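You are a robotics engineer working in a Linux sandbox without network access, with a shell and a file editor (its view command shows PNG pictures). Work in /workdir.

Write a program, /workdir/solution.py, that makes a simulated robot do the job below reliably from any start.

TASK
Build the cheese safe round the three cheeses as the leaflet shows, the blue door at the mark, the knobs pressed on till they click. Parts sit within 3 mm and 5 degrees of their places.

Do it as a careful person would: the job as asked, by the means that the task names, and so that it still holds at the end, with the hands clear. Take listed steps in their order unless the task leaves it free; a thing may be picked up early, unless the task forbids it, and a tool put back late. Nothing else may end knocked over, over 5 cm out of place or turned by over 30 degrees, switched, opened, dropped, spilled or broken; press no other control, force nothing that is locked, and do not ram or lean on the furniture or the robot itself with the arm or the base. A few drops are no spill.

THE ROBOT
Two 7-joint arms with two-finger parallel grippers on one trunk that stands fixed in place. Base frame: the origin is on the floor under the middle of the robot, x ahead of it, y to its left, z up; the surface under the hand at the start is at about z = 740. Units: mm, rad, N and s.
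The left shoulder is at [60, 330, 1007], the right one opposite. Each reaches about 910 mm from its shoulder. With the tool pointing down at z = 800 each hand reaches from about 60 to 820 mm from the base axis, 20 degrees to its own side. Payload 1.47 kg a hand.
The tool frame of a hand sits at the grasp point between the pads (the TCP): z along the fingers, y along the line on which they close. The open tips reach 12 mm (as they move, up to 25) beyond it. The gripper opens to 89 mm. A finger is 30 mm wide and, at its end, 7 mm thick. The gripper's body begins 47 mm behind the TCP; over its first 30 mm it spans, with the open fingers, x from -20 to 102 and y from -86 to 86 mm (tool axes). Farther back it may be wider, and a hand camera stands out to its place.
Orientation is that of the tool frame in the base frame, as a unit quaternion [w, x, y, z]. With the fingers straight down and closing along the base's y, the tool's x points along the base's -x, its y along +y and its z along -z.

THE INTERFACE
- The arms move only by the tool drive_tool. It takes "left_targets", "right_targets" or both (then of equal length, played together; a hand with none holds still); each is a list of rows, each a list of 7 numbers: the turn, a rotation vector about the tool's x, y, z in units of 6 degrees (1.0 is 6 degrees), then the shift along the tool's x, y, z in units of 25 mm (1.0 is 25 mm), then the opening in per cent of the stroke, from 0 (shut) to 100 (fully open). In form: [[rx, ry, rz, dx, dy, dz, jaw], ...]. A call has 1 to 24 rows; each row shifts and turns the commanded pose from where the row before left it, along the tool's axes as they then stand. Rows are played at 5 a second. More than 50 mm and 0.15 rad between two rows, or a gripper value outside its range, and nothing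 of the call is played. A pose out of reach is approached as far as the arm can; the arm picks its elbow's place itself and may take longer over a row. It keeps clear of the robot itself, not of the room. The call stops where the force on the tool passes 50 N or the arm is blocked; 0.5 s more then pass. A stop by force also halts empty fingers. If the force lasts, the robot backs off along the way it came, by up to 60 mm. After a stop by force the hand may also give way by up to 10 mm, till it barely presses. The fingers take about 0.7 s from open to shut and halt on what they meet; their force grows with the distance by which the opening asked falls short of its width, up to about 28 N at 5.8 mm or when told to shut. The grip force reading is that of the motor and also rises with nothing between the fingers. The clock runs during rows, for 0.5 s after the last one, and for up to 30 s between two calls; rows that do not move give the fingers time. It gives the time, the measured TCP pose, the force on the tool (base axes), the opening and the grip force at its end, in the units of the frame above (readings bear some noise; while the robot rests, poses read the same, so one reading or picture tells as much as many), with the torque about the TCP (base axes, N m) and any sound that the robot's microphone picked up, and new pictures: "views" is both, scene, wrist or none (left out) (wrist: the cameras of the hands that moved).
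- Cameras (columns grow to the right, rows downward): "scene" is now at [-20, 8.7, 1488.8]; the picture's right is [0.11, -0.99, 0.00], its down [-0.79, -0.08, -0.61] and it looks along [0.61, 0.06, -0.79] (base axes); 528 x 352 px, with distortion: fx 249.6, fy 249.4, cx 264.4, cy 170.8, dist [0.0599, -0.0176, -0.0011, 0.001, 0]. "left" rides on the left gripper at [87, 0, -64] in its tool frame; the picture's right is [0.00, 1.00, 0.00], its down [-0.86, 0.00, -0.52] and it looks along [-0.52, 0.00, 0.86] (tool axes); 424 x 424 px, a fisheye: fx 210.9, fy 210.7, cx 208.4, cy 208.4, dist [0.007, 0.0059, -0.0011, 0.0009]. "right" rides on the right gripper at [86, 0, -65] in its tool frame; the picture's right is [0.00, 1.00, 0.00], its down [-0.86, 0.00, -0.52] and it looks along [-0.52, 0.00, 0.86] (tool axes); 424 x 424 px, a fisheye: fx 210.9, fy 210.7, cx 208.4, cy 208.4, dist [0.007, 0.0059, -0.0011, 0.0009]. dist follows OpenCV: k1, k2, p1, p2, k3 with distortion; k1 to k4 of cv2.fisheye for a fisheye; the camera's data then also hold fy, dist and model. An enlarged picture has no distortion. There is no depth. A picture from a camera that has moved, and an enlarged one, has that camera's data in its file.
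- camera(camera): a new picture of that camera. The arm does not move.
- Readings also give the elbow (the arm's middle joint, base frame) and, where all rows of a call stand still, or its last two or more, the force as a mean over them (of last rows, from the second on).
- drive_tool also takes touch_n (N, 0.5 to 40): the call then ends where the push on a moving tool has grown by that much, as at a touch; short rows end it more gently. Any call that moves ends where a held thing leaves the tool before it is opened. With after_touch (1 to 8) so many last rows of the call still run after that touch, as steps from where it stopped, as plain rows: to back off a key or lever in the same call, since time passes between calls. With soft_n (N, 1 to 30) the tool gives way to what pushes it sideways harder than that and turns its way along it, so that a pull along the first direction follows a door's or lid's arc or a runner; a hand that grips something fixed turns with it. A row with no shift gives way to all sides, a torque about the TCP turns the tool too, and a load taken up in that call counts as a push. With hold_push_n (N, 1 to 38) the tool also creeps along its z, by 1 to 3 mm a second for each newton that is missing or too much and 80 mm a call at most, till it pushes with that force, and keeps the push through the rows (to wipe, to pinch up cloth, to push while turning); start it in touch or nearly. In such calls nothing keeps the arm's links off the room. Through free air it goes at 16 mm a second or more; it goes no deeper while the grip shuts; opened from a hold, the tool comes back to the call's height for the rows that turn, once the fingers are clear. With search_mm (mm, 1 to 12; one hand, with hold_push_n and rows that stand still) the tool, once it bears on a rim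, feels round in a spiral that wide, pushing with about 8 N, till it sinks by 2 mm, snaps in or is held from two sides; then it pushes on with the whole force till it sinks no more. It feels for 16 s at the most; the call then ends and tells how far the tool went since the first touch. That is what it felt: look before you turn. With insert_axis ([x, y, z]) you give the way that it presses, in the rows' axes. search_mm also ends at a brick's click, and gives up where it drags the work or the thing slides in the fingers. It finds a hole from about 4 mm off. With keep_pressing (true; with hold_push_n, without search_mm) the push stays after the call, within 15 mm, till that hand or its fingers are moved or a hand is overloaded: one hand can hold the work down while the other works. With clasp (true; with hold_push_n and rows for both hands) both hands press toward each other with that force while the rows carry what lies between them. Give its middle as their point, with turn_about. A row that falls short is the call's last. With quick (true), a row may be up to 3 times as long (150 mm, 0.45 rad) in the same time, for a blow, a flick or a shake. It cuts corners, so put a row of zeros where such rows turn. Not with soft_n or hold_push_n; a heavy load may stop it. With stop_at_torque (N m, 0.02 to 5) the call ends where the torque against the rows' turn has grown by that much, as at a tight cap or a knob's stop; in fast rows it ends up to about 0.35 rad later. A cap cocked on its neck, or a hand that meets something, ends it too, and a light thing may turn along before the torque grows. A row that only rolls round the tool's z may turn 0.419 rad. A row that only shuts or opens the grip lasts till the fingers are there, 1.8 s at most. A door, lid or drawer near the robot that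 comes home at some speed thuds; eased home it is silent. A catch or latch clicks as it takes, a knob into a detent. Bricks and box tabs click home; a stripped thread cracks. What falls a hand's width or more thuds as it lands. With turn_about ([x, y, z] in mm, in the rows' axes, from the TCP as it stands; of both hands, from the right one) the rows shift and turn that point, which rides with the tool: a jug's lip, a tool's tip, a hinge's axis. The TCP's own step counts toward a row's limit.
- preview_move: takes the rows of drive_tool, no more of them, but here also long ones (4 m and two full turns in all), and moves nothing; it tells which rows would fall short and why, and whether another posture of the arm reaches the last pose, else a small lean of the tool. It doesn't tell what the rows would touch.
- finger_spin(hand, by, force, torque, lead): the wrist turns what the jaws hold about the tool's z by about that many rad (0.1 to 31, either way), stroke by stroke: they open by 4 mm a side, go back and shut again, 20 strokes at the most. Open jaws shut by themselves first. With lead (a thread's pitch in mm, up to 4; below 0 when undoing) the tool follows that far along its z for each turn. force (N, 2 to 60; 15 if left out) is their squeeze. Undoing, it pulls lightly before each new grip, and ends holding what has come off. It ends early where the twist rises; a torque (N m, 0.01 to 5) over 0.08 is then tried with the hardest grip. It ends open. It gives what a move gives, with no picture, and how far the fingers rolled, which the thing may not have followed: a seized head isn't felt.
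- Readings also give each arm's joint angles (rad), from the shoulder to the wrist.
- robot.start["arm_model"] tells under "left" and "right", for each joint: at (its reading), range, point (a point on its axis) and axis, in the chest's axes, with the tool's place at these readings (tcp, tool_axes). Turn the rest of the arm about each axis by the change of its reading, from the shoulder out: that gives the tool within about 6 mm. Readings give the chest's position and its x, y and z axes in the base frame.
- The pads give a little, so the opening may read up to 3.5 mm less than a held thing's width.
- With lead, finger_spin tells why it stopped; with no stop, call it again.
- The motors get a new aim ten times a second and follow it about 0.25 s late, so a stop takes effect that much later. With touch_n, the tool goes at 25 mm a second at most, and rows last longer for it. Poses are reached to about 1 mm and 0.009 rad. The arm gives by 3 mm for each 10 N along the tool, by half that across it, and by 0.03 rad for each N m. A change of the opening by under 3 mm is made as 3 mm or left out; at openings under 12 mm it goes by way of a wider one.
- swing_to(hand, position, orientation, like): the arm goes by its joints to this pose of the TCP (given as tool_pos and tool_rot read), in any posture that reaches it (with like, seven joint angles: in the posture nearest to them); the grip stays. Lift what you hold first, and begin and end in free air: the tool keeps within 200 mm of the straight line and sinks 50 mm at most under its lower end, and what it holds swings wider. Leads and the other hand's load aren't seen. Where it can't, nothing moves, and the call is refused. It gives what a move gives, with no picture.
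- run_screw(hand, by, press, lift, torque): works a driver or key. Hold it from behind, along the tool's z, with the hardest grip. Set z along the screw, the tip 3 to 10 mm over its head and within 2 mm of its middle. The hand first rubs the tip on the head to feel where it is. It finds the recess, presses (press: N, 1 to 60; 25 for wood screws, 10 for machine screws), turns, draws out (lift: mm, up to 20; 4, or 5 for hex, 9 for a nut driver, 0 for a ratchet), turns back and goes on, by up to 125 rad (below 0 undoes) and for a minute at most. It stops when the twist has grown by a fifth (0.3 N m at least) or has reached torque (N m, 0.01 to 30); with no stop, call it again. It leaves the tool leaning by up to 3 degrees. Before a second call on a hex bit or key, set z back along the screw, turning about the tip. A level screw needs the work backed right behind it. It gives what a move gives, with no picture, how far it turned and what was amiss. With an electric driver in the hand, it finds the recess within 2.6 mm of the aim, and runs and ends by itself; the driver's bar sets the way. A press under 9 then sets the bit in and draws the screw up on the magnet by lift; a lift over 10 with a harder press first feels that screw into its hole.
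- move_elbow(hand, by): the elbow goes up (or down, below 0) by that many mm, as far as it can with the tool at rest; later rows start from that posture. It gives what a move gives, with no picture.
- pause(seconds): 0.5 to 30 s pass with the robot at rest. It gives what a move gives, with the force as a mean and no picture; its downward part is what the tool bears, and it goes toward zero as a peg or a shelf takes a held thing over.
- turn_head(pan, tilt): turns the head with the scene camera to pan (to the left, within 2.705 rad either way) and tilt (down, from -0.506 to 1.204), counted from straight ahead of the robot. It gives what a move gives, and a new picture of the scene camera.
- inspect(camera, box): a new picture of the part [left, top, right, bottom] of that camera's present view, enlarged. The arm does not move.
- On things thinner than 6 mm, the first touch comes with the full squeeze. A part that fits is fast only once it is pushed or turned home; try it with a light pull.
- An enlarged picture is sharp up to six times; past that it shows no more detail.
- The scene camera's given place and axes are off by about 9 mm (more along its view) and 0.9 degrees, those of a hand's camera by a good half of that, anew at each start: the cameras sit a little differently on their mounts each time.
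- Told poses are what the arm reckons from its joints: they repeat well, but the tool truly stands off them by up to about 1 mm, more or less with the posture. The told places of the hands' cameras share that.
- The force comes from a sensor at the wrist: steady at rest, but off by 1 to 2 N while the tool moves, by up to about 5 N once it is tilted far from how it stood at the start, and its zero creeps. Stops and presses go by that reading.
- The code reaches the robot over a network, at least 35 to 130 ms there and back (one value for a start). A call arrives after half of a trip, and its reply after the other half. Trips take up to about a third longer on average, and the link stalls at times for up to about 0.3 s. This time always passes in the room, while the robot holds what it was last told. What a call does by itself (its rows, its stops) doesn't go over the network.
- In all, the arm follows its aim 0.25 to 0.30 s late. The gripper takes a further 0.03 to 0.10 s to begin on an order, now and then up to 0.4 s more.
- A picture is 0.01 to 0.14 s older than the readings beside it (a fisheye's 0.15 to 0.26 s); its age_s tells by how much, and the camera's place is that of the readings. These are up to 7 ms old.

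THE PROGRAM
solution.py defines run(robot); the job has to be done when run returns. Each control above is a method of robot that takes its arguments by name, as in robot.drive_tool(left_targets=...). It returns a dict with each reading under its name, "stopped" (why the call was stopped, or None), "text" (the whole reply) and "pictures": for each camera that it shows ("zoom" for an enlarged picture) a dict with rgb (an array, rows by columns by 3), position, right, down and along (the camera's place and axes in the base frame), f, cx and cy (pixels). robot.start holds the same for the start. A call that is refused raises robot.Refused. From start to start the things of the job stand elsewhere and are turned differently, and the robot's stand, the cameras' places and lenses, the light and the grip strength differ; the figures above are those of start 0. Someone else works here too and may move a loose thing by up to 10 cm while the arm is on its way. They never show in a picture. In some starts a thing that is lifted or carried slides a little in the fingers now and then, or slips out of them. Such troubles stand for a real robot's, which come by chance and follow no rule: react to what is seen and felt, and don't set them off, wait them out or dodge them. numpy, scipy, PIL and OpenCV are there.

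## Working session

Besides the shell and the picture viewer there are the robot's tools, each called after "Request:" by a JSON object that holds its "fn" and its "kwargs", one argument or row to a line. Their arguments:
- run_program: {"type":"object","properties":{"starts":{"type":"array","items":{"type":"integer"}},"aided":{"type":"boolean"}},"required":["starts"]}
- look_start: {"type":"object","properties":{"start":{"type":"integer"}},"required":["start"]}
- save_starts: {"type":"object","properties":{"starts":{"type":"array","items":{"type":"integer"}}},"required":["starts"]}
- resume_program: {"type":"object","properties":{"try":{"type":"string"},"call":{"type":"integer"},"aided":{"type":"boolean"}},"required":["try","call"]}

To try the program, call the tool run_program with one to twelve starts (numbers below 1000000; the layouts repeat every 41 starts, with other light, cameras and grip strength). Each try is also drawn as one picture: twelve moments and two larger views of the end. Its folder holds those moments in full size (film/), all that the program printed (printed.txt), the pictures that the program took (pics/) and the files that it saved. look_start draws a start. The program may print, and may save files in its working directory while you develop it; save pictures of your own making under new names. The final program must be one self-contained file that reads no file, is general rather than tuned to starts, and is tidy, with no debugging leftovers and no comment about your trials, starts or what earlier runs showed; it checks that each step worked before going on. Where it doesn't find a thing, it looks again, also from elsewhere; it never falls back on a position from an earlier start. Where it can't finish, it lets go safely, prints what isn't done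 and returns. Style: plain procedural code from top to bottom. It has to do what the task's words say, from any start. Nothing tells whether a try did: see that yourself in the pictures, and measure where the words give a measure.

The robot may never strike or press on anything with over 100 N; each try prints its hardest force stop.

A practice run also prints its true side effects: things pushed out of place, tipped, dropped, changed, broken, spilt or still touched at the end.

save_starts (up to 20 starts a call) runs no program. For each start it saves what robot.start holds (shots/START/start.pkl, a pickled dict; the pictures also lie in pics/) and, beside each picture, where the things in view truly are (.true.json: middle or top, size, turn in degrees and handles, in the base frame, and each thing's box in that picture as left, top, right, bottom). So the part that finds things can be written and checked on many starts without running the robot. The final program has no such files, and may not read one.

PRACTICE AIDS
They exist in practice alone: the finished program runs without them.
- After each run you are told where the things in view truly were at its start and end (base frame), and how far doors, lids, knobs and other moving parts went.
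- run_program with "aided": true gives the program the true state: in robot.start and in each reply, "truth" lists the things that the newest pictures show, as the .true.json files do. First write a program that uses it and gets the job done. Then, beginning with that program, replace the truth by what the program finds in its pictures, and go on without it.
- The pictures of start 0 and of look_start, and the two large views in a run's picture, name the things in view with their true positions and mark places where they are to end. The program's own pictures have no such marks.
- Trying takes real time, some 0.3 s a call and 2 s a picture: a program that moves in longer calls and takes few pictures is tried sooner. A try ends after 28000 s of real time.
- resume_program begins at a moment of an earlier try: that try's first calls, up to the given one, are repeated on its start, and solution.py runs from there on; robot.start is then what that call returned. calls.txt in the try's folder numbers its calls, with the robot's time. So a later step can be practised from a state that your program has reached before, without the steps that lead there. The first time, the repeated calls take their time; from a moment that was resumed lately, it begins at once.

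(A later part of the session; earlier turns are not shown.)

```bash
cd /workdir; cat src/a_head.py src/b_kit.py src/d_motion.py
```

```text
"""Build the cheese safe: base, cheeses, posts, gauze panels, roof, knobs, door.

Lengths are in mm and angles in degrees; poses are 4 x 4 matrices in the base frame of the robot.
"""
import itertools

import cv2
import numpy as np
from scipy.optimize import least_squares
from scipy.spatial.transform import Rotation
from scipy.stats import theilslopes

TABLE = 740.0
TOP = (240, 930, -660, 630)   # the part of the table that is searched: x and y, from and to
TURNS = np.arange(-180, 180, 4)
SHOULDER = {"left": np.array([60.0, 330.0, 1007.0]), "right": np.array([60.0, -330.0, 1007.0])}
UPPER_ARM, FOREARM, WRIST_OFFSET, HAND_LENGTH = 297.7, 351.2, 76.0, 246.7
STROKE = 88.9
SLIDING_ROOM = 15.0           # kept free under a carried thing, in case it slides in the fingers

link = {}     # the robot, its newest readings and the cameras' lenses
jaw = {}      # commanded opening of each hand
mount = {}    # measured error of each camera's place, as a twist
things = {}   # name -> pose of everything on the table
seat = {}     # name -> the rack or base that a thing stands in
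load = {}     # hand -> name of the thing it holds, and its pose in the tool's axes
fitted = []   # the parts that have been put in and checked


class Trouble(Exception):
    """A step did not work."""


# ---------------------------------------------------------------- geometry

def twist(values):
    """Pose from a shift and a rotation vector."""
    pose = np.eye(4)
    pose[:3, 3] = values[:3]
    pose[:3, :3] = cv2.Rodrigues(np.radians(np.array(values[3:], float)))[0]
    return pose


def untwist(pose):
    return np.r_[pose[:3, 3], np.degrees(Rotation.from_matrix(pose[:3, :3]).as_rotvec())]


def frame(x=0.0, y=0.0, z=0.0, yaw=0.0):
    return twist([x, y, z, 0, 0, yaw])


def pitch(angle):
    return twist([0, 0, 0, 0, angle, 0])


def inv(pose):
    return np.linalg.inv(pose)


def apply(pose, points):
    return np.asarray(points, float) @ pose[:3, :3].T + pose[:3, 3]


def yaw_of(pose):
    return np.degrees(np.arctan2(pose[..., 1, 0], pose[..., 0, 0]))


def wrap(angle):
    return (angle + 180.0) % 360.0 - 180.0


def raised(pose, height):
    return frame(z=height) @ pose


def upright(pose, z):
    return frame(pose[0, 3], pose[1, 3], z, yaw_of(pose))


def apart(one, other):
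    return float(np.linalg.norm(one[:2, 3] - other[:2, 3]))


def between(start, end, share):
    return start @ twist(untwist(inv(start) @ end) * share)


def ramp(value, zero, one):
    return np.clip((value - zero) / (one - zero), 0.0, 1.0)


def grip(x=0.0, y=0.0, z=0.0, yaw=0.0, tilt=0.0):
    """Tool pointing down with its camera on the side `yaw`; a positive tilt lifts the camera."""
    return frame(x, y, z, yaw) @ pitch(-tilt) @ np.diag([1.0, -1.0, -1.0, 1.0])


def box(x0, x1, y0, y1, z0, z1):
    return np.array([[x0, y0, z0], [x1, y1, z1]], float)


def polygon(corners, z):
    points = [(x, y, z) for x, y in corners]
    return list(zip(points, points[1:] + points[:1]))


def rectangle(x, y, half_x, half_y, z):
    return polygon([(x + half_x * a, y + half_y * b) for a, b in ((-1, -1), (1, -1), (1, 1), (-1, 1))], z)


def prism(corners, z0, z1):
    return polygon(corners, z0) + polygon(corners, z1) + [((x, y, z0), (x, y, z1)) for x, y in corners]


def cuboid(solid):
    (x0, y0, z0), (x1, y1, z1) = solid
    return prism([(x0, y0), (x1, y0), (x1, y1), (x0, y1)], z0, z1)


def hole(edges):
    return [(end, start) for start, end in edges]


def circle(x, y, radius, z, count=16):
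    turns = np.arange(count) * 2 * np.pi / count
    return np.c_[x + radius * np.cos(turns), y + radius * np.sin(turns), np.full(count, float(z))]


def hoop(x, y, radius, z, count=16):
    return polygon(circle(x, y, radius, z, count)[:, :2], z)


def lattice(xs, ys, zs):
    return np.array(list(itertools.product(xs, ys, zs)), float)


def skin(solids, gap):
    """Points spread over the faces of boxes."""
    points = []
    for solid in solids:
        grid = lattice(*[np.linspace(a, b, int(np.ceil((b - a) / gap)) + 1) for a, b in solid.T])
        points.append(grid[((grid == solid[0]) | (grid == solid[1])).any(1)])
    return np.vstack(points)


def distance_to(points, solids):
    """Signed distance of each point from the nearest of the (pose, box) solids."""
    nearest = np.full(np.shape(points)[:-1], 1000.0)
    for pose, solid in solids:
        out = np.abs((points - pose[:3, 3]) @ pose[:3, :3] - solid.mean(0)) - (solid[1] - solid[0]) / 2
        nearest = np.minimum(nearest, np.linalg.norm(np.maximum(out, 0), axis=-1) + np.minimum(out.max(-1), 0))
    return nearest


# ---------------------------------------------------------------- the kit
# Each shape has its origin under its middle (a post: at its shoulder). The door side is -y.

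BASE_TOP, POST_TOP, PIN_TOP, TENON = 30.0, 130.0, 151.0, 16.0
HALF_PANEL, PANEL_TOP, DOOR_FRAME, DOOR_TOP, HALF_BLOCK = 72.4, 128.0, 146.0, 166.0, 26.0
ROOF_TOP, HANDLE_TOP, CHEESE_TOP, KNOB_TOP = 10.0, 34.0, 36.0, 21.0
CHEESES, POSTS, PANELS, KNOBS = (["%s %d" % (kind, index + 1) for index in range(count)]
                                 for kind, count in (("cheese", 3), ("post", 4), ("panel", 3), ("knob", 4)))
RINGS = [(0.0, 31.5), (-36.4, -31.5), (36.4, -31.5)]
CORNERS = [(-80, -80, 0), (80, -80, 90), (80, 80, 180), (-80, 80, -90)]
PIN = (-4.0, -4.0)
POST_OUTLINE = [(-12, -12), (12, -12), (12, -3.6), (7, -3.6), (7, 3.6), (12, 3.6), (12, 12),
                (3.6, 12), (3.6, 7), (-3.6, 7), (-3.6, 12), (-12, 12)]
SLOTS = (-63, -21, 21, 63)
RACKED = {"post rack": {name: frame(x, 0, 24) for name, x in zip(POSTS, (-90, -30, 30, 90))},
          "panel rack": {name: frame(0, y, 6) for name, y in zip(PANELS + ["door"], SLOTS)}}

SOLIDS = {
    "base": [box(-105, 105, -105, 105, 0, BASE_TOP)],
    "cheese": [box(-25, 25, -10, 10, 0, CHEESE_TOP), box(-10, 10, -25, 25, 0, CHEESE_TOP),
               box(-19, 19, -19, 19, 0, CHEESE_TOP)],
    "post": [box(-12, 12, -12, 12, 0, POST_TOP), box(-8, 0, -8, 0, POST_TOP, PIN_TOP), box(-7, 7, -7, 7, -TENON, 0)],
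    "panel": [box(-HALF_PANEL, HALF_PANEL, -3, 3, 0, PANEL_TOP)],
    "door": [box(-HALF_PANEL, HALF_PANEL, -3, 3, 0, DOOR_FRAME),
             box(-HALF_BLOCK, HALF_BLOCK, -7, 7, DOOR_FRAME, DOOR_TOP)],
    "roof": [box(-105, 105, -105, 105, 0, ROOF_TOP), box(-35, 35, -7, 7, ROOF_TOP, HANDLE_TOP)],
    "knob": [box(-9, 9, -9, 9, 0, KNOB_TOP)],
    "post rack": [box(-120, 120, -30, 30, 0, 24)],
    "panel rack": [box(-86, 86, -79.5, 79.5, 0, 28)],
    "leaflet": [box(-215, 215, 0, 130, 0, 100), box(-215, 215, 20, 130, 100, 200), box(-215, 215, 40, 130, 200, 310)],
}

EDGES = {
    "base": rectangle(0, 0, 105, 105, BASE_TOP) + hole(rectangle(0, -97, 35, 5.5, BASE_TOP))
    + hole([edge for x, y, _ in CORNERS for edge in rectangle(x, y, 7.6, 7.6, BASE_TOP)]),
    "post": [apply(frame(yaw=turn), edge) for turn in (0, 90, 180, 270)
             for edge in polygon([(12, 3.6), (12, 12), (3.6, 12)], POST_TOP)[:2]],
    "post rack": cuboid(SOLIDS["post rack"][0]),
    "panel rack": cuboid(SOLIDS["panel rack"][0]) + [edge for y in SLOTS for edge in rectangle(0, y, 73.5, 3.5, 28)],
    "panel": rectangle(0, 0, HALF_PANEL, 3, PANEL_TOP),
    "door": rectangle(0, 0, HALF_PANEL, 3, DOOR_FRAME) + cuboid(SOLIDS["door"][0])[8:],
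    "roof": rectangle(0, 0, 105, 105, ROOF_TOP) + rectangle(0, 0, 105, 105, 0) + hole(rectangle(0, -80, 73.5, 4, ROOF_TOP))
    + hole([edge for x, y, _ in CORNERS for edge in hoop(1.05 * x, 1.05 * y, 4.6, ROOF_TOP, 12)]),
}

GROOVE = polygon([(12, -3.6), (7, -3.6), (7, 3.6), (12, 3.6)], POST_TOP)[:3]
HELD_EDGES = {"post": prism(POST_OUTLINE, 0, POST_TOP), "panel": cuboid(SOLIDS["panel"][0]),
              "door": cuboid(SOLIDS["door"][0])}
LIT = ("base", "post", "panel", "roof")
ROUND = {"cheese": [(22, 0), (25, 6), (25, 30), (22, 36)], "knob": [(9.5, 0), (9.5, 16), (4, 21)]}

SPAN = np.linspace(-95, 95, 7)
PATCHES = {
    "base": [("wood", 1.0, np.vstack([lattice([-97, 97], SPAN, [BASE_TOP]), lattice([-50, 50], [-97, 97], [BASE_TOP])])),
             ("wood", -0.5, np.vstack([lattice([-125, 125], SPAN, [15]), lattice(SPAN, [-125, 125], [15])])),
             ("blue", 0.6, lattice([-29, -24, 24, 29], [-97], [BASE_TOP])),
             ("dark", 0.6, lattice([-82, -78, 78, 82], [-82, -78, 78, 82], [BASE_TOP])),
             ("dark", 0.4, np.vstack([circle(x, y, 29, BASE_TOP + 3, 8) for x, y in RINGS]))],
    "roof": [("wood", 1.0, np.vstack([lattice(SPAN, [-97, -60, 60, 97], [ROOF_TOP]),
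                                      lattice([-97, 97], [-30, 0, 30], [ROOF_TOP])])),
             ("wood", -0.5, np.vstack([lattice([-115, 115], SPAN, [ROOF_TOP]), lattice(SPAN, [-120, 120], [ROOF_TOP])])),
             ("dark", 0.7, lattice([-28, -14, 0, 14, 28], [0], [16, 28])),
             ("wood", -0.5, lattice(np.linspace(-65, 65, 7), [-80], [ROOF_TOP]))],
    "cheese": [("warm", 0.7, np.vstack([circle(0, 0, 22, 4, 8), circle(0, 0, 22, 33, 8)])),
               ("wood", 0.5, circle(0, 0, 15, 36, 8)), ("yellow", 0.3, circle(0, 0, 20, 8, 8)),
               ("warm", -1.8, circle(0, 0, 46, 18))],
    "knob": [("dark", 1.0, np.vstack([circle(0, 0, 6, 3, 6), circle(0, 0, 6, 16, 6)])),
             ("dark", -1.5, circle(0, 0, 23, 10)), ("covered", -0.5, circle(0, 0, 23, 10))],
    "post": [("wood", 1.0, lattice([-7, 7], [-7, 7], [30, 80, 128]))],
    "panel": [("wood", 1.0, np.vstack([lattice(np.linspace(-68, 68, 7), [0], [124]), lattice([-67, 67], [0], [60, 90])]))],
    "door": [("blue", 1.0, np.vstack([lattice(np.linspace(-68, 68, 7), [0], [140]), lattice([-18, 0, 18], [0], [160])]))],
    "post rack": [("dark", 1.0, lattice(np.linspace(-116, 116, 9), [-27, 27], [2, 24])),
                  ("dark", -0.5, np.vstack([lattice([-60, 0, 60], [-38, 38], [0, 24]), lattice([-128, 128], [0], [0, 24])]))],
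    "panel rack": [("dark", 1.0, skin([box(-82, 82, -75, 75, 28, 28)], 42)),
                   ("dark", -0.5, lattice([-102, 102], [-60, 0, 60], [12]))],
    "leaflet": [("white", 1.0, lattice(np.linspace(-200, 200, 11), [8], [12])),
                ("white", 0.5, lattice([-200, 0, 200], [30], [100])),
                ("white", -1.0, np.vstack([lattice(np.linspace(-200, 200, 9), [-12], [0]),
                                           lattice([-222, 222], [8], [12])]))],
}
LEAST_SCORE = {"base": 0.55, "roof": 0.6, "post rack": 0.5, "panel rack": 0.45, "leaflet": 0.5, "cheese": 0.66, "knob": 0.5}
LARGE = ["base", "roof", "post rack", "panel rack", "leaflet"]


def kind_of(name):
    return name.rstrip(" 0123456789")


def solids_of(names):
    return [(things[name], solid) for name in names for solid in SOLIDS[kind_of(name)]]


def all_but(*names):
    return solids_of([name for name in things if name not in names])


def finger_reach(opening):
    """How far the finger tips stand beyond the tool point."""
    return np.sqrt(55.0 ** 2 - (opening / 2 - 8.6) ** 2) - 30.0


def hand_solids(opening):
    half, tip = opening / 2, finger_reach(opening)
    solids = [box(-30, 30, -53, 53, -150, -49), box(-52, -30, -20, 20, -120, -70), box(-45, 45, -45, 45, -280, -140)]
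    for y0, y1, z0, z1, x in ((half, half + 7, tip - 10, tip, 15), (half, half + 11, tip - 46, tip - 10, 15),
                              (half / 2 + 3, half + 22, tip - 56, tip - 46, 14),
                              (half / 2 + 3, half + 38, tip - 64, tip - 56, 10),
                              (half / 2 + 3, 60 + 0.31 * opening, tip - 90, tip - 64, 10)):
        solids += [box(-x, x, y0, y1, z0, z1), box(-x, x, -y1, -y0, z0, z1)]
    return solids


CAMERA_SOLIDS = [box(72, 103, -12, 12, -90, -50), box(30, 75, -6, 6, -125, -80)]


# ---------------------------------------------------------------- moving

def call(command, **arguments):
    try:
        reply = getattr(link["robot"], command)(**arguments)
    except link["robot"].Refused as refusal:
        raise Trouble("the robot refused: %s" % refusal)
    link["now"].update(reply)
    link["heard"] += " ".join(line for line in reply["text"].splitlines() if line.startswith("heard"))
    return reply


def tool(hand):
    pose = frame(*link["now"][hand + "_tool_pos"])
    pose[:3, :3] = Rotation.from_quat(np.roll(link["now"][hand + "_tool_rot"], -1)).as_matrix()
    return pose


def opening(hand):
    return link["now"][hand + "_gripper_width"]


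def force(hand):
    return np.array(link["now"][hand + "_contact_force"], float)


def wrist_of(hand, pose):
    return pose[..., :3, 3] - HAND_LENGTH * pose[..., :3, 2] - SHOULDER[hand]


def heading(hand, pose):
    wrist = wrist_of(hand, pose)
    return np.degrees(np.arctan2(wrist[..., 1], wrist[..., 0]))


def wrist_turn(hand, pose):
    return wrap(yaw_of(pose) - heading(hand, pose))


def spare_reach(hand, pose):
    wrist = wrist_of(hand, pose)
    along = (wrist * pose[..., :3, 2]).sum(-1)
    return UPPER_ARM + FOREARM - np.hypot(along, np.sqrt((wrist ** 2).sum(-1) - along ** 2) - WRIST_OFFSET)


def within_reach(hand, pose, spare=6.0):
    """The pose, drawn level toward the shoulder as far as the arm needs."""
    inward = frame(yaw=heading(hand, pose))[:3, 0]
    for _ in range(8):
        pose = frame(*inward * min(spare_reach(hand, pose) - spare, 0.0)) @ pose
    return pose


def swing(hand, pose):
    """Go by the joints to a pose, in the plain posture with the elbow up."""
    wrist, side = wrist_of(hand, pose), np.sign(SHOULDER[hand][1])
    out = np.hypot(*wrist[:2]) - WRIST_OFFSET
    span, lean = np.hypot(out, wrist[2]), np.arctan2(out, wrist[2])
    upper = lean - np.arccos((UPPER_ARM ** 2 + span ** 2 - FOREARM ** 2) / (2 * UPPER_ARM * span)) - 0.177
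    fore = lean + np.arccos((FOREARM ** 2 + span ** 2 - UPPER_ARM ** 2) / (2 * FOREARM * span)) + 0.223
    like = [-side * np.radians(heading(hand, pose)), upper, 0.0, fore - upper, 0.0, np.pi - fore,
            side * np.radians(wrist_turn(hand, pose))]
    call("swing_to", hand=hand, position=pose[:3, 3].tolist(), like=[float(angle) for angle in like],
         orientation=np.roll(Rotation.from_matrix(pose[:3, :3]).as_quat(), 1).tolist())


def drive(hand, poses, pace=40.0, **options):
    """Take the tool from where it stands through the poses, `pace` mm a row. Tells why it stopped, if it did."""
    rows, here = [], tool(hand)
    for pose in poses:
        whole = untwist(inv(here) @ pose)
        count = int(max(np.linalg.norm(whole[:3]) / pace, np.linalg.norm(whole[3:]) / min(8.4, pace / 2))) + 1
        marks = [between(here, pose, index / count) for index in range(count + 1)]
        for before, after in zip(marks, marks[1:]):
            step = untwist(inv(before) @ after)
            rows.append(np.r_[step[3:] / 6, step[:3] / 25, np.clip(100 * jaw[hand] / STROKE, 0, 100)].tolist())
        here = pose
    for first in range(0, len(rows), 24):
        stopped = call("drive_tool", **{hand + "_targets": rows[first:first + 24]}, **options)["stopped"]
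        check_load(hand, stopped)
        if stopped:
            return stopped
    return None


def check_load(hand, stopped):
    """If the held thing has left the fingers, note where it is to be looked for."""
    if hand not in load or jaw[hand] > 0:
        return
    name, held = load[hand]
    if opening(hand) < HANDLING[kind_of(name)][0] - 4.5 or "left the tool" in (stopped or ""):
        (home, holder), pose = link["taken from"], tool(hand) @ held
        things[name] = home if apart(pose, home) < 10 else upright(pose, TABLE)
        if holder and apart(pose, home) < 10:
            seat[name] = holder
        del load[hand]
        raise Trouble("the %s slipped out of the fingers" % kind_of(name))


def rise(hand, height, pace=20.0, **options):
    return drive(hand, [raised(tool(hand), height)], pace, **options)


def set_jaw(hand, width):
    jaw[hand] = width
    drive(hand, [tool(hand)])


def hand_points(width):
    return skin(hand_solids(width) + CAMERA_SOLIDS, 14.0)


def body_of(hand):
    """Points on the hand and on what it holds, in the tool's axes."""
    if hand not in load:
        return np.vstack([hand_points(opening(hand)), hand_points(jaw[hand])])
    name, held = load[hand]
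    return np.vstack([hand_points(opening(hand)), apply(held, skin(SOLIDS[kind_of(name)], 12.0))])


def room_for(body, pose, solids):
    """How far points that ride with the tool stay from the solids and from all below them, up to 60 mm."""
    points = apply(pose, body)
    tops = [apply(place, solid)[:, 2].max() for place, solid in solids]
    points = points[points[:, 2] < max(tops, default=0.0) + 60]
    near = [(place, solid - box(0, 0, 0, 0, 400, 0)) for place, solid in solids
            if apart(place, pose) < 240 + np.abs(solid[:, :2]).max(0).sum()]
    return float(np.min(distance_to(points, near), initial=60.0))


def column(hand, pose, height):
    """Poses from one straight up to a height, bent toward the shoulder where the arm ends."""
    spare = min(6.0, spare_reach(hand, pose))
    return [within_reach(hand, raised(pose, up), spare)
            for up in np.linspace(0, height - pose[2, 3], int((height - pose[2, 3]) / 38) + 2)]


def crossing(hand, start, end):
    """Poses between two, turning the way that the wrist allows."""
    turn = wrist_turn(hand, end) - wrist_turn(hand, start) + heading(hand, end) - heading(hand, start)
    count = int(max(np.linalg.norm(end[:3, 3] - start[:3, 3]) / 38, abs(turn) / 7.5)) + 1
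    unturned = end.copy()
    unturned[:3, :3] = frame(yaw=-turn)[:3, :3] @ end[:3, :3]
    poses = [between(start, unturned, index / count) for index in range(count + 1)]
    for index, pose in enumerate(poses):
        pose[:3, :3] = frame(yaw=turn * index / count)[:3, :3] @ pose[:3, :3]
    return [within_reach(hand, pose, min(6.0, spare_reach(hand, start), spare_reach(hand, end))) for pose in poses]


def distinct(poses):
    return [pose for before, pose in zip(poses, poses[1:]) if not np.allclose(before, pose, atol=1e-3)]


def travel(hand, goal):
    """Go to a pose by the lowest way that is clear of everything, feeling the way down where it is narrow."""
    start, body, solids = tool(hand), body_of(hand), all_but()
    at_ends = min(room_for(body, start, solids), room_for(body, goal, solids))
    ways = []
    for height in max(start[2, 3], goal[2, 3]) + np.array([0, 20, 45, 75, 110, 150, 200, 260, 320]):
        up, down = column(hand, start, height), column(hand, goal, height)[::-1]
        across = crossing(hand, up[-1], down[0])
        short = len(across) <= 3 and height == max(start[2, 3], goal[2, 3])
        overhead = min(room_for(body, pose, solids) for pose in across) - (min(at_ends - 1, 20) if short else 20)
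        spare = min(overhead, min(room_for(body, pose, solids) for pose in up + down) - min(at_ends - 1, 8), 0)
        ways.append((spare, min(overhead - SLIDING_ROOM * (hand in load and not short), 0), up + across, down))
        if ways[-1][:2] == (0, 0) or height > 1150:
            break
    spare, _, over, down = max(ways, key=lambda way: way[:2])
    if spare < -6 or room_for(body, goal, solids) < 0:
        raise Trouble("no clear way for the %s hand" % hand)
    roomy = len(list(itertools.takewhile(lambda pose: room_for(body, pose, solids) > 11, down[1:]))) + 1
    if (drive(hand, distinct([start] + over + down[:roomy])) or drive(hand, distinct(down[roomy - 1:]), touch_n=8.0)
            or np.linalg.norm(tool(hand)[:3, 3] - goal[:3, 3]) > 8):
        raise Trouble("the %s hand was stopped on its way" % hand)


def park_pose(hand):
    side = np.sign(SHOULDER[hand][1])
    return grip(300, 500 * side, 1100, 90 * side)


def twisted(hand):
    """Whether the arm has wound itself far from the plain posture."""
    return abs(link["now"][hand + "_joint angles"][2]) > 1.4


def park(hand):
    """Take the hand out of the way, and unwind the arm there."""
    try:
        travel(hand, park_pose(hand))
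    except Trouble:
        if room_for(body_of(hand), raised(tool(hand), -50), all_but()) < 30:
            raise
    swing(hand, park_pose(hand))
```

```bash
cd /workdir; cat src/g_steps.py src/z_run.py
```

```text
# ---------------------------------------------------------------- handling

def take_turn(hand):
    """Let one hand work, with the other out of its way and its camera measured."""
    if link["at work"] != hand or twisted(hand):
        park(link["at work"])
    link["at work"] = hand
    if not mount[hand].any():
        calibrate(hand)


def hover(hand, pose, height):
    travel(hand, within_reach(hand, raised(pose, height), 4.0))


def pick_up(names, goal, hands):
    """Take one of some like things, by a grasp that suits its goal."""
    if not names:
        raise Trouble("a part is not to be found")
    width, wide, above, free, _ = HANDLING[kind_of(names[0])]
    for _ in range(5):
        _, hand, name, pose = choose_grasp(names, goal, hands)
        if hand is None:
            raise Trouble("no hand can take a %s to its place" % kind_of(names[0]))
        grasp, jaw[hand] = inv(things[name]) @ pose, wide
        take_turn(hand)
        hover(hand, things[name] @ grasp, max(above, 170) if name == "roof" else above)
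        if locate(hand, name):
            break
    else:
        raise Trouble("the %s does not stay in place" % kind_of(name))
    pose = things[name] @ grasp
    travel(hand, raised(pose, above))
    if drive(hand, [pose], 5.0, touch_n=6.0):
        rise(hand, pose[2, 3] + above - tool(hand)[2, 3])
        raise Trouble("the fingers met something on their way to the %s" % kind_of(name))
    set_jaw(hand, 0.0)
    if not -4.5 < opening(hand) - width < 2.5:
        let_go(hand, wide, above)
        raise Trouble("the fingers missed the %s" % kind_of(name))
    held = inv(tool(hand)) @ things[name]
    held[1, 3] = inv(grasp)[1, 3]
    load[hand], link["taken from"] = (name, held), (things.pop(name), seat.pop(name, None))
    if rise(hand, free, 10.0):
        raise Trouble("the %s does not come free" % kind_of(name))
    return hand


def let_go(hand, wide, above):
    set_jaw(hand, wide)
    load.pop(hand, None)
    hold = within_reach(hand, raised(tool(hand), above), 2.0)
    drive(hand, [hold], 20.0)


def release(hand, pose, holder=None):
    """Leave the held thing standing at a pose."""
    name, _ = load[hand]
    things[name] = pose
    if holder:
        seat[name] = holder
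    let_go(hand, *HANDLING[kind_of(name)][1:3])
    return name


def settle(hand, goal, point=(0, 0, 0), within=(0.6, 0.6, 1.0)):
    """Bring the held thing to a pose, so that one point of it is true within some mm along the thing's axes."""
    held = load[hand][1]
    drive(hand, [goal @ inv(held)], 15.0)
    for _ in range(7):
        miss = apply(goal, point) - apply(tool(hand) @ held, point)
        if (np.abs(miss @ goal[:3, :3]) < within).all():
            break
        drive(hand, [frame(*miss) @ tool(hand)])


def lower(hand, goal, touch):
    """Lower the held thing till it bears. Tells how far above its goal it stays."""
    held = load[hand][1]
    rise(hand, goal[2, 3] - 4.0 - (tool(hand) @ held)[2, 3], 4.0, touch_n=touch)
    return (tool(hand) @ held)[2, 3] - goal[2, 3]


def set_in(hand, goal, clear, touch, point=(0, 0, 0), holder="base"):
    """Lower the held thing into its place from `clear` mm above it. Where it bears too early, try round about."""
    for x, y in ((0, 0), (0, 0), (2, 0), (-2, 0), (0, 2), (0, -2)):
        settle(hand, raised(goal @ frame(x, y), clear), point)
        height = lower(hand, goal, touch)
        if height < 3.5:
            return release(hand, goal, holder)
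        rise(hand, max(clear - height, 0.0) + 5.0)
        measure_load(hand)
    raise Trouble("the %s does not go into its place" % kind_of(load[hand][0]))


def present(hand, pose):
    """Hold a panel near a pose, turned so that the head sees its face, and see from there how it hangs."""
    if kind_of(load[hand][0]) != "panel":
        return
    head, grasp = eye_of(link["head"]), inv(load[hand][1])
    way = (head - pose)[:3, 3] / np.linalg.norm((head - pose)[:3, 3])
    turned = [pose @ frame(yaw=turn) for turn in (0, 12, -12, 24, -24, 36, -36)]
    hover(hand, max(turned, key=lambda at: min(abs(way @ at[:3, 1]), 0.25) - (abs(wrist_turn(hand, at @ grasp)) > 150)) @ grasp, 20)
    call("pause", seconds=0.5)
    search_load(hand, zoom("scene", head, corners_of(carried(), 25)), [2, 0.5, 2, 0.3, 2, 0.3])


def bring(hand, place, inward=0.0):
    """Carry the held thing over a place on the base, or some mm inward of it, and see how it hangs.
    Gives the place, turned as the thing will stand in it."""
    name, held = load[hand]
    over = HANDLING[kind_of(name)][4]
    cost, pose = best_hold(hand, kind_of(name), things["base"] @ place, inv(held), over, all_but())
    if cost >= BARRED:
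        raise Trouble("the %s hand cannot bring the %s to its place" % (hand, kind_of(name)))
    waiting = frame(*things["base"][:3, :2] @ place[:2, 3] * -inward / 80) @ raised(pose @ held, over)
    present(hand, waiting)
    hover(hand, waiting @ inv(load[hand][1]), 0)
    measure_load(hand)
    return inv(things["base"]) @ pose @ held


def sight(hand, name, place, points):
    """Measure the base or the roof in a picture of some points round a place. Gives the picture."""
    pic = look(hand, apply(things["base"] @ place, points))
    if not locate(hand, name, pic):
        raise Trouble("the %s has moved" % name)
    return pic


def set_down(hand, goal, holder=None):
    """Stand the held thing on the table or in a rack."""
    name, held = load[hand]
    goal = best_hold(hand, kind_of(name), goal, inv(held), 40, all_but(holder))[1] @ held
    present(hand, raised(goal, 50))
    hover(hand, goal @ inv(load[hand][1]), 45)
    measure_load(hand)
    set_in(hand, goal, HANDLING[kind_of(name)][3], 4.0, holder=holder)


def slide_base(path):
    """Pinch the base from above and slide it along a path."""
    _, hand, width, grasp = sliding_grip(path)
    if hand is None:
        raise Trouble("no hand can slide the base")
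    if width < 10:   # held by a single wall, the base may swing: it is only drawn a little nearer
        path = path[:2] + [pose for pose in path[2:]
                           if apart(pose, path[0]) < 55 and abs(wrap(yaw_of(pose) - yaw_of(path[0]))) < 15]
    take_turn(hand)
    jaw[hand] = width + 22.0
    hover(hand, things["base"] @ grasp, 120)
    if not locate(hand, "base"):
        return
    pose = things["base"] @ grasp
    travel(hand, raised(pose, 16))
    if drive(hand, [raised(pose, 3)], 4.0, touch_n=5.0):
        raise Trouble("the fingers met something on their way to the base")
    set_jaw(hand, width + 7.0)
    rise(hand, -8, 1.0, touch_n=3.0)
    rise(hand, 1.0 + finger_reach(width) - finger_reach(opening(hand)))
    set_jaw(hand, 0.0)
    if abs(opening(hand) - width) < 4:
        grasp = inv(things["base"]) @ tool(hand)
        for pose in path[1:]:
            if drive(hand, [pose @ grasp], 12.0, touch_n=20.0):
                break
        relocate("base", upright(tool(hand) @ inv(grasp), TABLE))
    let_go(hand, width + 12.0, 30)
    hover(hand, grip(*things["base"][:3, 3], yaw_of(tool(hand))), 220)
    locate(hand, "base")


def put_cheese(hand, place):
    place = bring(hand, place)
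    sight(hand, "base", place, lattice([-110, 110], [-110, 110], [0]))
    set_in(hand, things["base"] @ place, 9, 4.0)


def put_post(hand, place):
    place = bring(hand, place)
    sight(hand, "base", place, lattice([-40, 90], [-40, 90], [0]))
    goal = things["base"] @ place
    name = set_in(hand, goal, TENON + 4, 8.0, (0, 0, -TENON))
    if not locate(hand, name) or apart(things[name], goal) > 3:
        raise Trouble("the post does not stand in its socket")


def post_at(pose):
    return min(POSTS, key=lambda name: apart(things[name], pose) if seat.get(name) == "base" else np.inf)


def mouth_of(goal):
    """The pose midway between the tops of the two grooves that take a sheet, and how far they lie from it."""
    ends = []
    for side in (-1, 1):
        grooves = apply(things[post_at(goal @ frame(80 * side))], [(7, 0, POST_TOP), (0, 7, POST_TOP)])
        ends.append(min(grooves, key=lambda groove: np.linalg.norm(groove - goal[:3, 3])))
    way = ends[1] - ends[0]
    return frame(*(ends[0] + way / 2), np.degrees(np.arctan2(way[1], way[0]))), np.linalg.norm(way) / 2


def dip(hand, depth):
    """Feel whether the held thing goes down freely by some mm. If it bears, it is taken back up."""
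    start = tool(hand)
    if not rise(hand, -depth, 2.0, touch_n=4.0) and force(hand)[2] - link["hanging"] < 1.5:
        return True
    rise(hand, start[2, 3] - tool(hand)[2, 3])
    if force(hand)[2] - link["hanging"] > 2.5:
        raise Trouble("the %s hangs lower than it seemed" % kind_of(load[hand][0]))
    measure_load(hand)
    return False


def thread(hand, mouth, half):
    """Set the lower corners of the held sheet into their grooves, one after the other."""
    side = max((-1, 1), key=lambda end: spare_reach(hand, mouth @ pitch(2.5 * end) @ inv(load[hand][1])))
    first, second = frame(side * HALF_PANEL), frame(-side * HALF_PANEL)
    for inset, across in ((2, 0), (3, 0.8), (3, -0.8), (3, 1.6), (3, -1.6), (3.5, 0)):
        corner = mouth @ frame(side * (half - inset), across, 1.5)
        settle(hand, corner @ pitch(2.5 * side) @ inv(first), first[:3, 3], (0.7, 0.35, 0.8))
        if dip(hand, 4.5):
            break
    else:
        raise Trouble("the first corner does not find its groove")
    for nudge, swerve in ((0.2, 0), (1.2, 0), (0.8, 0.8), (0.8, -0.8), (0.8, 1.6), (0.8, -1.6), (2.2, 0)):
        corner = mouth @ frame(side * (half + nudge - 2 * HALF_PANEL), across + swerve, 1.5)
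        settle(hand, corner @ twist([0, 0, 0, 0, 2.0 * side, -side * swerve * 0.4]) @ inv(second), second[:3, 3], (0.5, 0.35, 0.8))
        if dip(hand, 4.5):
            return
    raise Trouble("the second corner does not find its groove")


def slide_home(hand, mouth, half):
    """Thread the held sheet into its grooves and slide it down to the base."""
    thread(hand, mouth, half)
    goal = mouth @ frame(z=-POST_TOP)
    drive(hand, [raised(mouth, -8) @ inv(load[hand][1])], 4.0)
    if force(hand)[2] - link["hanging"] > 3.0 or not -3.0 < lower(hand, goal, 12.0) < 6.0:
        raise Trouble("the %s does not go down its grooves" % kind_of(load[hand][0]))
    name = release(hand, goal, "base")
    if recognise(look(hand), name) is None:
        raise Trouble("the %s does not stand in its grooves" % kind_of(name))


def put_panel(hand, place):
    place = bring(hand, place, 45.0)
    pic = sight(hand, "base", place, lattice([-105, 105], [-25, 25], [0, POST_TOP]))
    for side in (-80, 80):
        locate(hand, post_at(things["base"] @ place @ frame(side)), pic)
    mouth, half = mouth_of(things["base"] @ place)
    drive(hand, [raised(mouth, 12) @ inv(load[hand][1])], 20.0)
    slide_home(hand, mouth, half)


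def inspect_safe(hand):
    """Measure the base and its posts from above with the empty hand."""
    take_turn(hand)
    for _ in range(3):
        middle = things["base"][:3, 3]
        hover(hand, grip(*middle, heading(hand, grip(*middle))) @ frame(-20), 290)
        pic = look(hand, corners_of(solids_of(["base"] + riders("base")), 10))
        if locate(hand, "base", pic):
            break
    for name in POSTS:
        pose = recognise(pic, name)
        things[name] = things[name] if pose is None else pose


def put_roof(hand, place):
    bring(hand, place)
    pins = np.array([apply(things[post_at(things["base"] @ corner)], (*PIN, 0)) for corner in PLACES["post"]])
    way = pins[1] + pins[2] - pins[0] - pins[3] + np.cross(pins[2] + pins[3] - pins[0] - pins[1], [0, 0, 1])
    goal = frame(*pins.mean(0), np.degrees(np.arctan2(way[1], way[0]))) @ frame(z=POST_TOP)
    set_in(hand, goal, PIN_TOP - POST_TOP + 4, 10.0)
    hover(hand, tool(hand), 130)
    locate(hand, "roof")


def put_knob(hand, place):
    place = bring(hand, place)
    sight(hand, "roof", place, lattice([-60, 60], [-60, 60], [0]))
    set_in(hand, things["base"] @ place, 14, 4.0)


def press(name):
    """Press a knob with the shut finger tips till it clicks."""
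    hand = link["at work"]
    if apart(tool(hand), things[name]) > 40:
        hover(hand, best_hold(hand, "knob", things[name], GRIPS["knob"][0][1], 40, all_but(name))[1], 60)
        if not locate(hand, "roof"):
            raise Trouble("the safe has moved")
    top = tool(hand)
    top[:3, 3] = raised(things[name], KNOB_TOP)[:3, 3]
    top = top @ frame(z=-finger_reach(0.0))
    drive(hand, [raised(top, 12)])
    set_jaw(hand, 0.0)
    link["heard"] = ""
    for push in (18.0, 26.0, 34.0):
        rise(hand, -60.0, 3.0, touch_n=push)
        drive(hand, [raised(top, 12)], 10.0)
        if "snap" in link["heard"] or "click" in link["heard"]:
            return
    raise Trouble("the knob does not click")


def put_door(hand, place):
    place = bring(hand, place)
    sight(hand, "roof", place, lattice([-105, 105], [-30, 30], [POST_TOP]))
    slot = things["base"] @ place @ frame(z=POST_TOP + ROOF_TOP)
    drive(hand, [raised(slot, 12) @ inv(load[hand][1])], 20.0)
    thread(hand, slot, 73.5)
    slide_home(hand, *mouth_of(things["base"] @ place))


# ---------------------------------------------------------------- the job

def search(pics):
    """Find all that is missing: in the head's pictures first, then from the hands."""
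    survey(pics)
    for hand, (x, y) in itertools.product(("right", "left"), ((430, 330), (560, 150), (480, -80))):
        if missing():
            take_turn(hand)
            view = grip(x, y * np.sign(SHOULDER[hand][1]), TABLE)
            hover(hand, grip(*view[:3, 3], heading(hand, view)), 290)
            survey([look(hand)])
    if missing():
        raise Trouble("the %s is not seen" % kind_of(missing()[0]))


def find_kit():
    """Find everything on the table, and learn from the base how the cameras sit."""
    for hand in SHOULDER:
        swing(hand, park_pose(hand))
    things.clear()
    pics = overview()
    survey(pics)
    if "base" not in things:
        raise Trouble("the base is not seen")
    take_turn("right")
    register_head(pics)
    find_edge(pics)
    for name in loose(list(things)):
        if name != "base":
            forget(name)
    search(pics)
    for name in ("roof", *RACKED):
        refine(pics, name)


def place_base():
    """Slide the base to where both hands reach it well, with what is in its way set aside."""
    for _ in range(6):
        path = choose_site()
        for name in in_the_way(path):
            goal = free_place(name, path)
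            set_down(pick_up([name], goal, ("right",)), goal)
        if len(path) > 1:
            slide_base(path)
        if apart(things["base"], path[-1]) < 12 and abs(wrap(yaw_of(things["base"]) - yaw_of(path[-1]))) < 6:
            return
    raise Trouble("the base does not slide to its place")


def install(names, put, place):
    """Take one of some like parts and put it into a place on the base."""
    goal = things["base"] @ place
    waiting = [name for name in names if name in things and name not in fitted]
    misplaced = [name for name in waiting if seat.get(name) == "base"]
    hand = link["at work"]
    if hand not in load:
        hand = pick_up(misplaced or waiting, goal, HANDS[kind_of(names[0])])
    name, _ = load[hand]
    put(hand, place)
    fitted.append(name)


def clear_hand():
    """Put back what is held, and take the hand out of the way."""
    hand = link["at work"]
    if hand in load:
        set_down(hand, *link["taken from"])
    park(hand)


def look_again():
    clear_hand()
    pics = overview()
    for name in loose(["base", "roof", "post rack", "panel rack"]):
        if not refine(pics, name) and follow(pics, name):
            refine(pics, name)
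    search(pics)


def persist(step, *arguments):
    """Do a step. After a mishap, look afresh and try again; a thing still in the hand gets a second try first."""
    for attempt in range(6):
        try:
            if attempt and step is not find_kit and not (load and attempt % 2 and step is install):
                look_again()
            return step(*arguments)
        except Trouble as trouble:
            reason = trouble
    raise reason


def far_first(kind):
    return sorted(PLACES[kind], key=lambda place: -apart(things["base"] @ place, frame(*SHOULDER["left"])))


def build():
    persist(find_kit)
    persist(place_base)
    for names, put in ((CHEESES, put_cheese), (POSTS, put_post), (PANELS, put_panel)):
        for place in far_first(kind_of(names[0])):
            persist(install, names, put, place)
    persist(inspect_safe, "right")
    persist(install, ["roof"], put_roof, PLACES["roof"][0])
    for place in far_first("knob"):
        persist(install, KNOBS, put_knob, place)
        persist(press, fitted[-1])
    persist(install, ["door"], put_door, PLACES["door"][0])


def run(robot):
    wake(robot)
    try:
        build()
    except Trouble as trouble:
        left = [name for name in CHEESES + POSTS + PANELS + ["roof"] + KNOBS + ["door"] if name not in fitted]
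        print("Stopped because %s. Not done: %s." % (trouble, ", ".join(left)))
    try:
        clear_hand()
    except Trouble as trouble:
        print("The hand is not clear: %s." % trouble)
```

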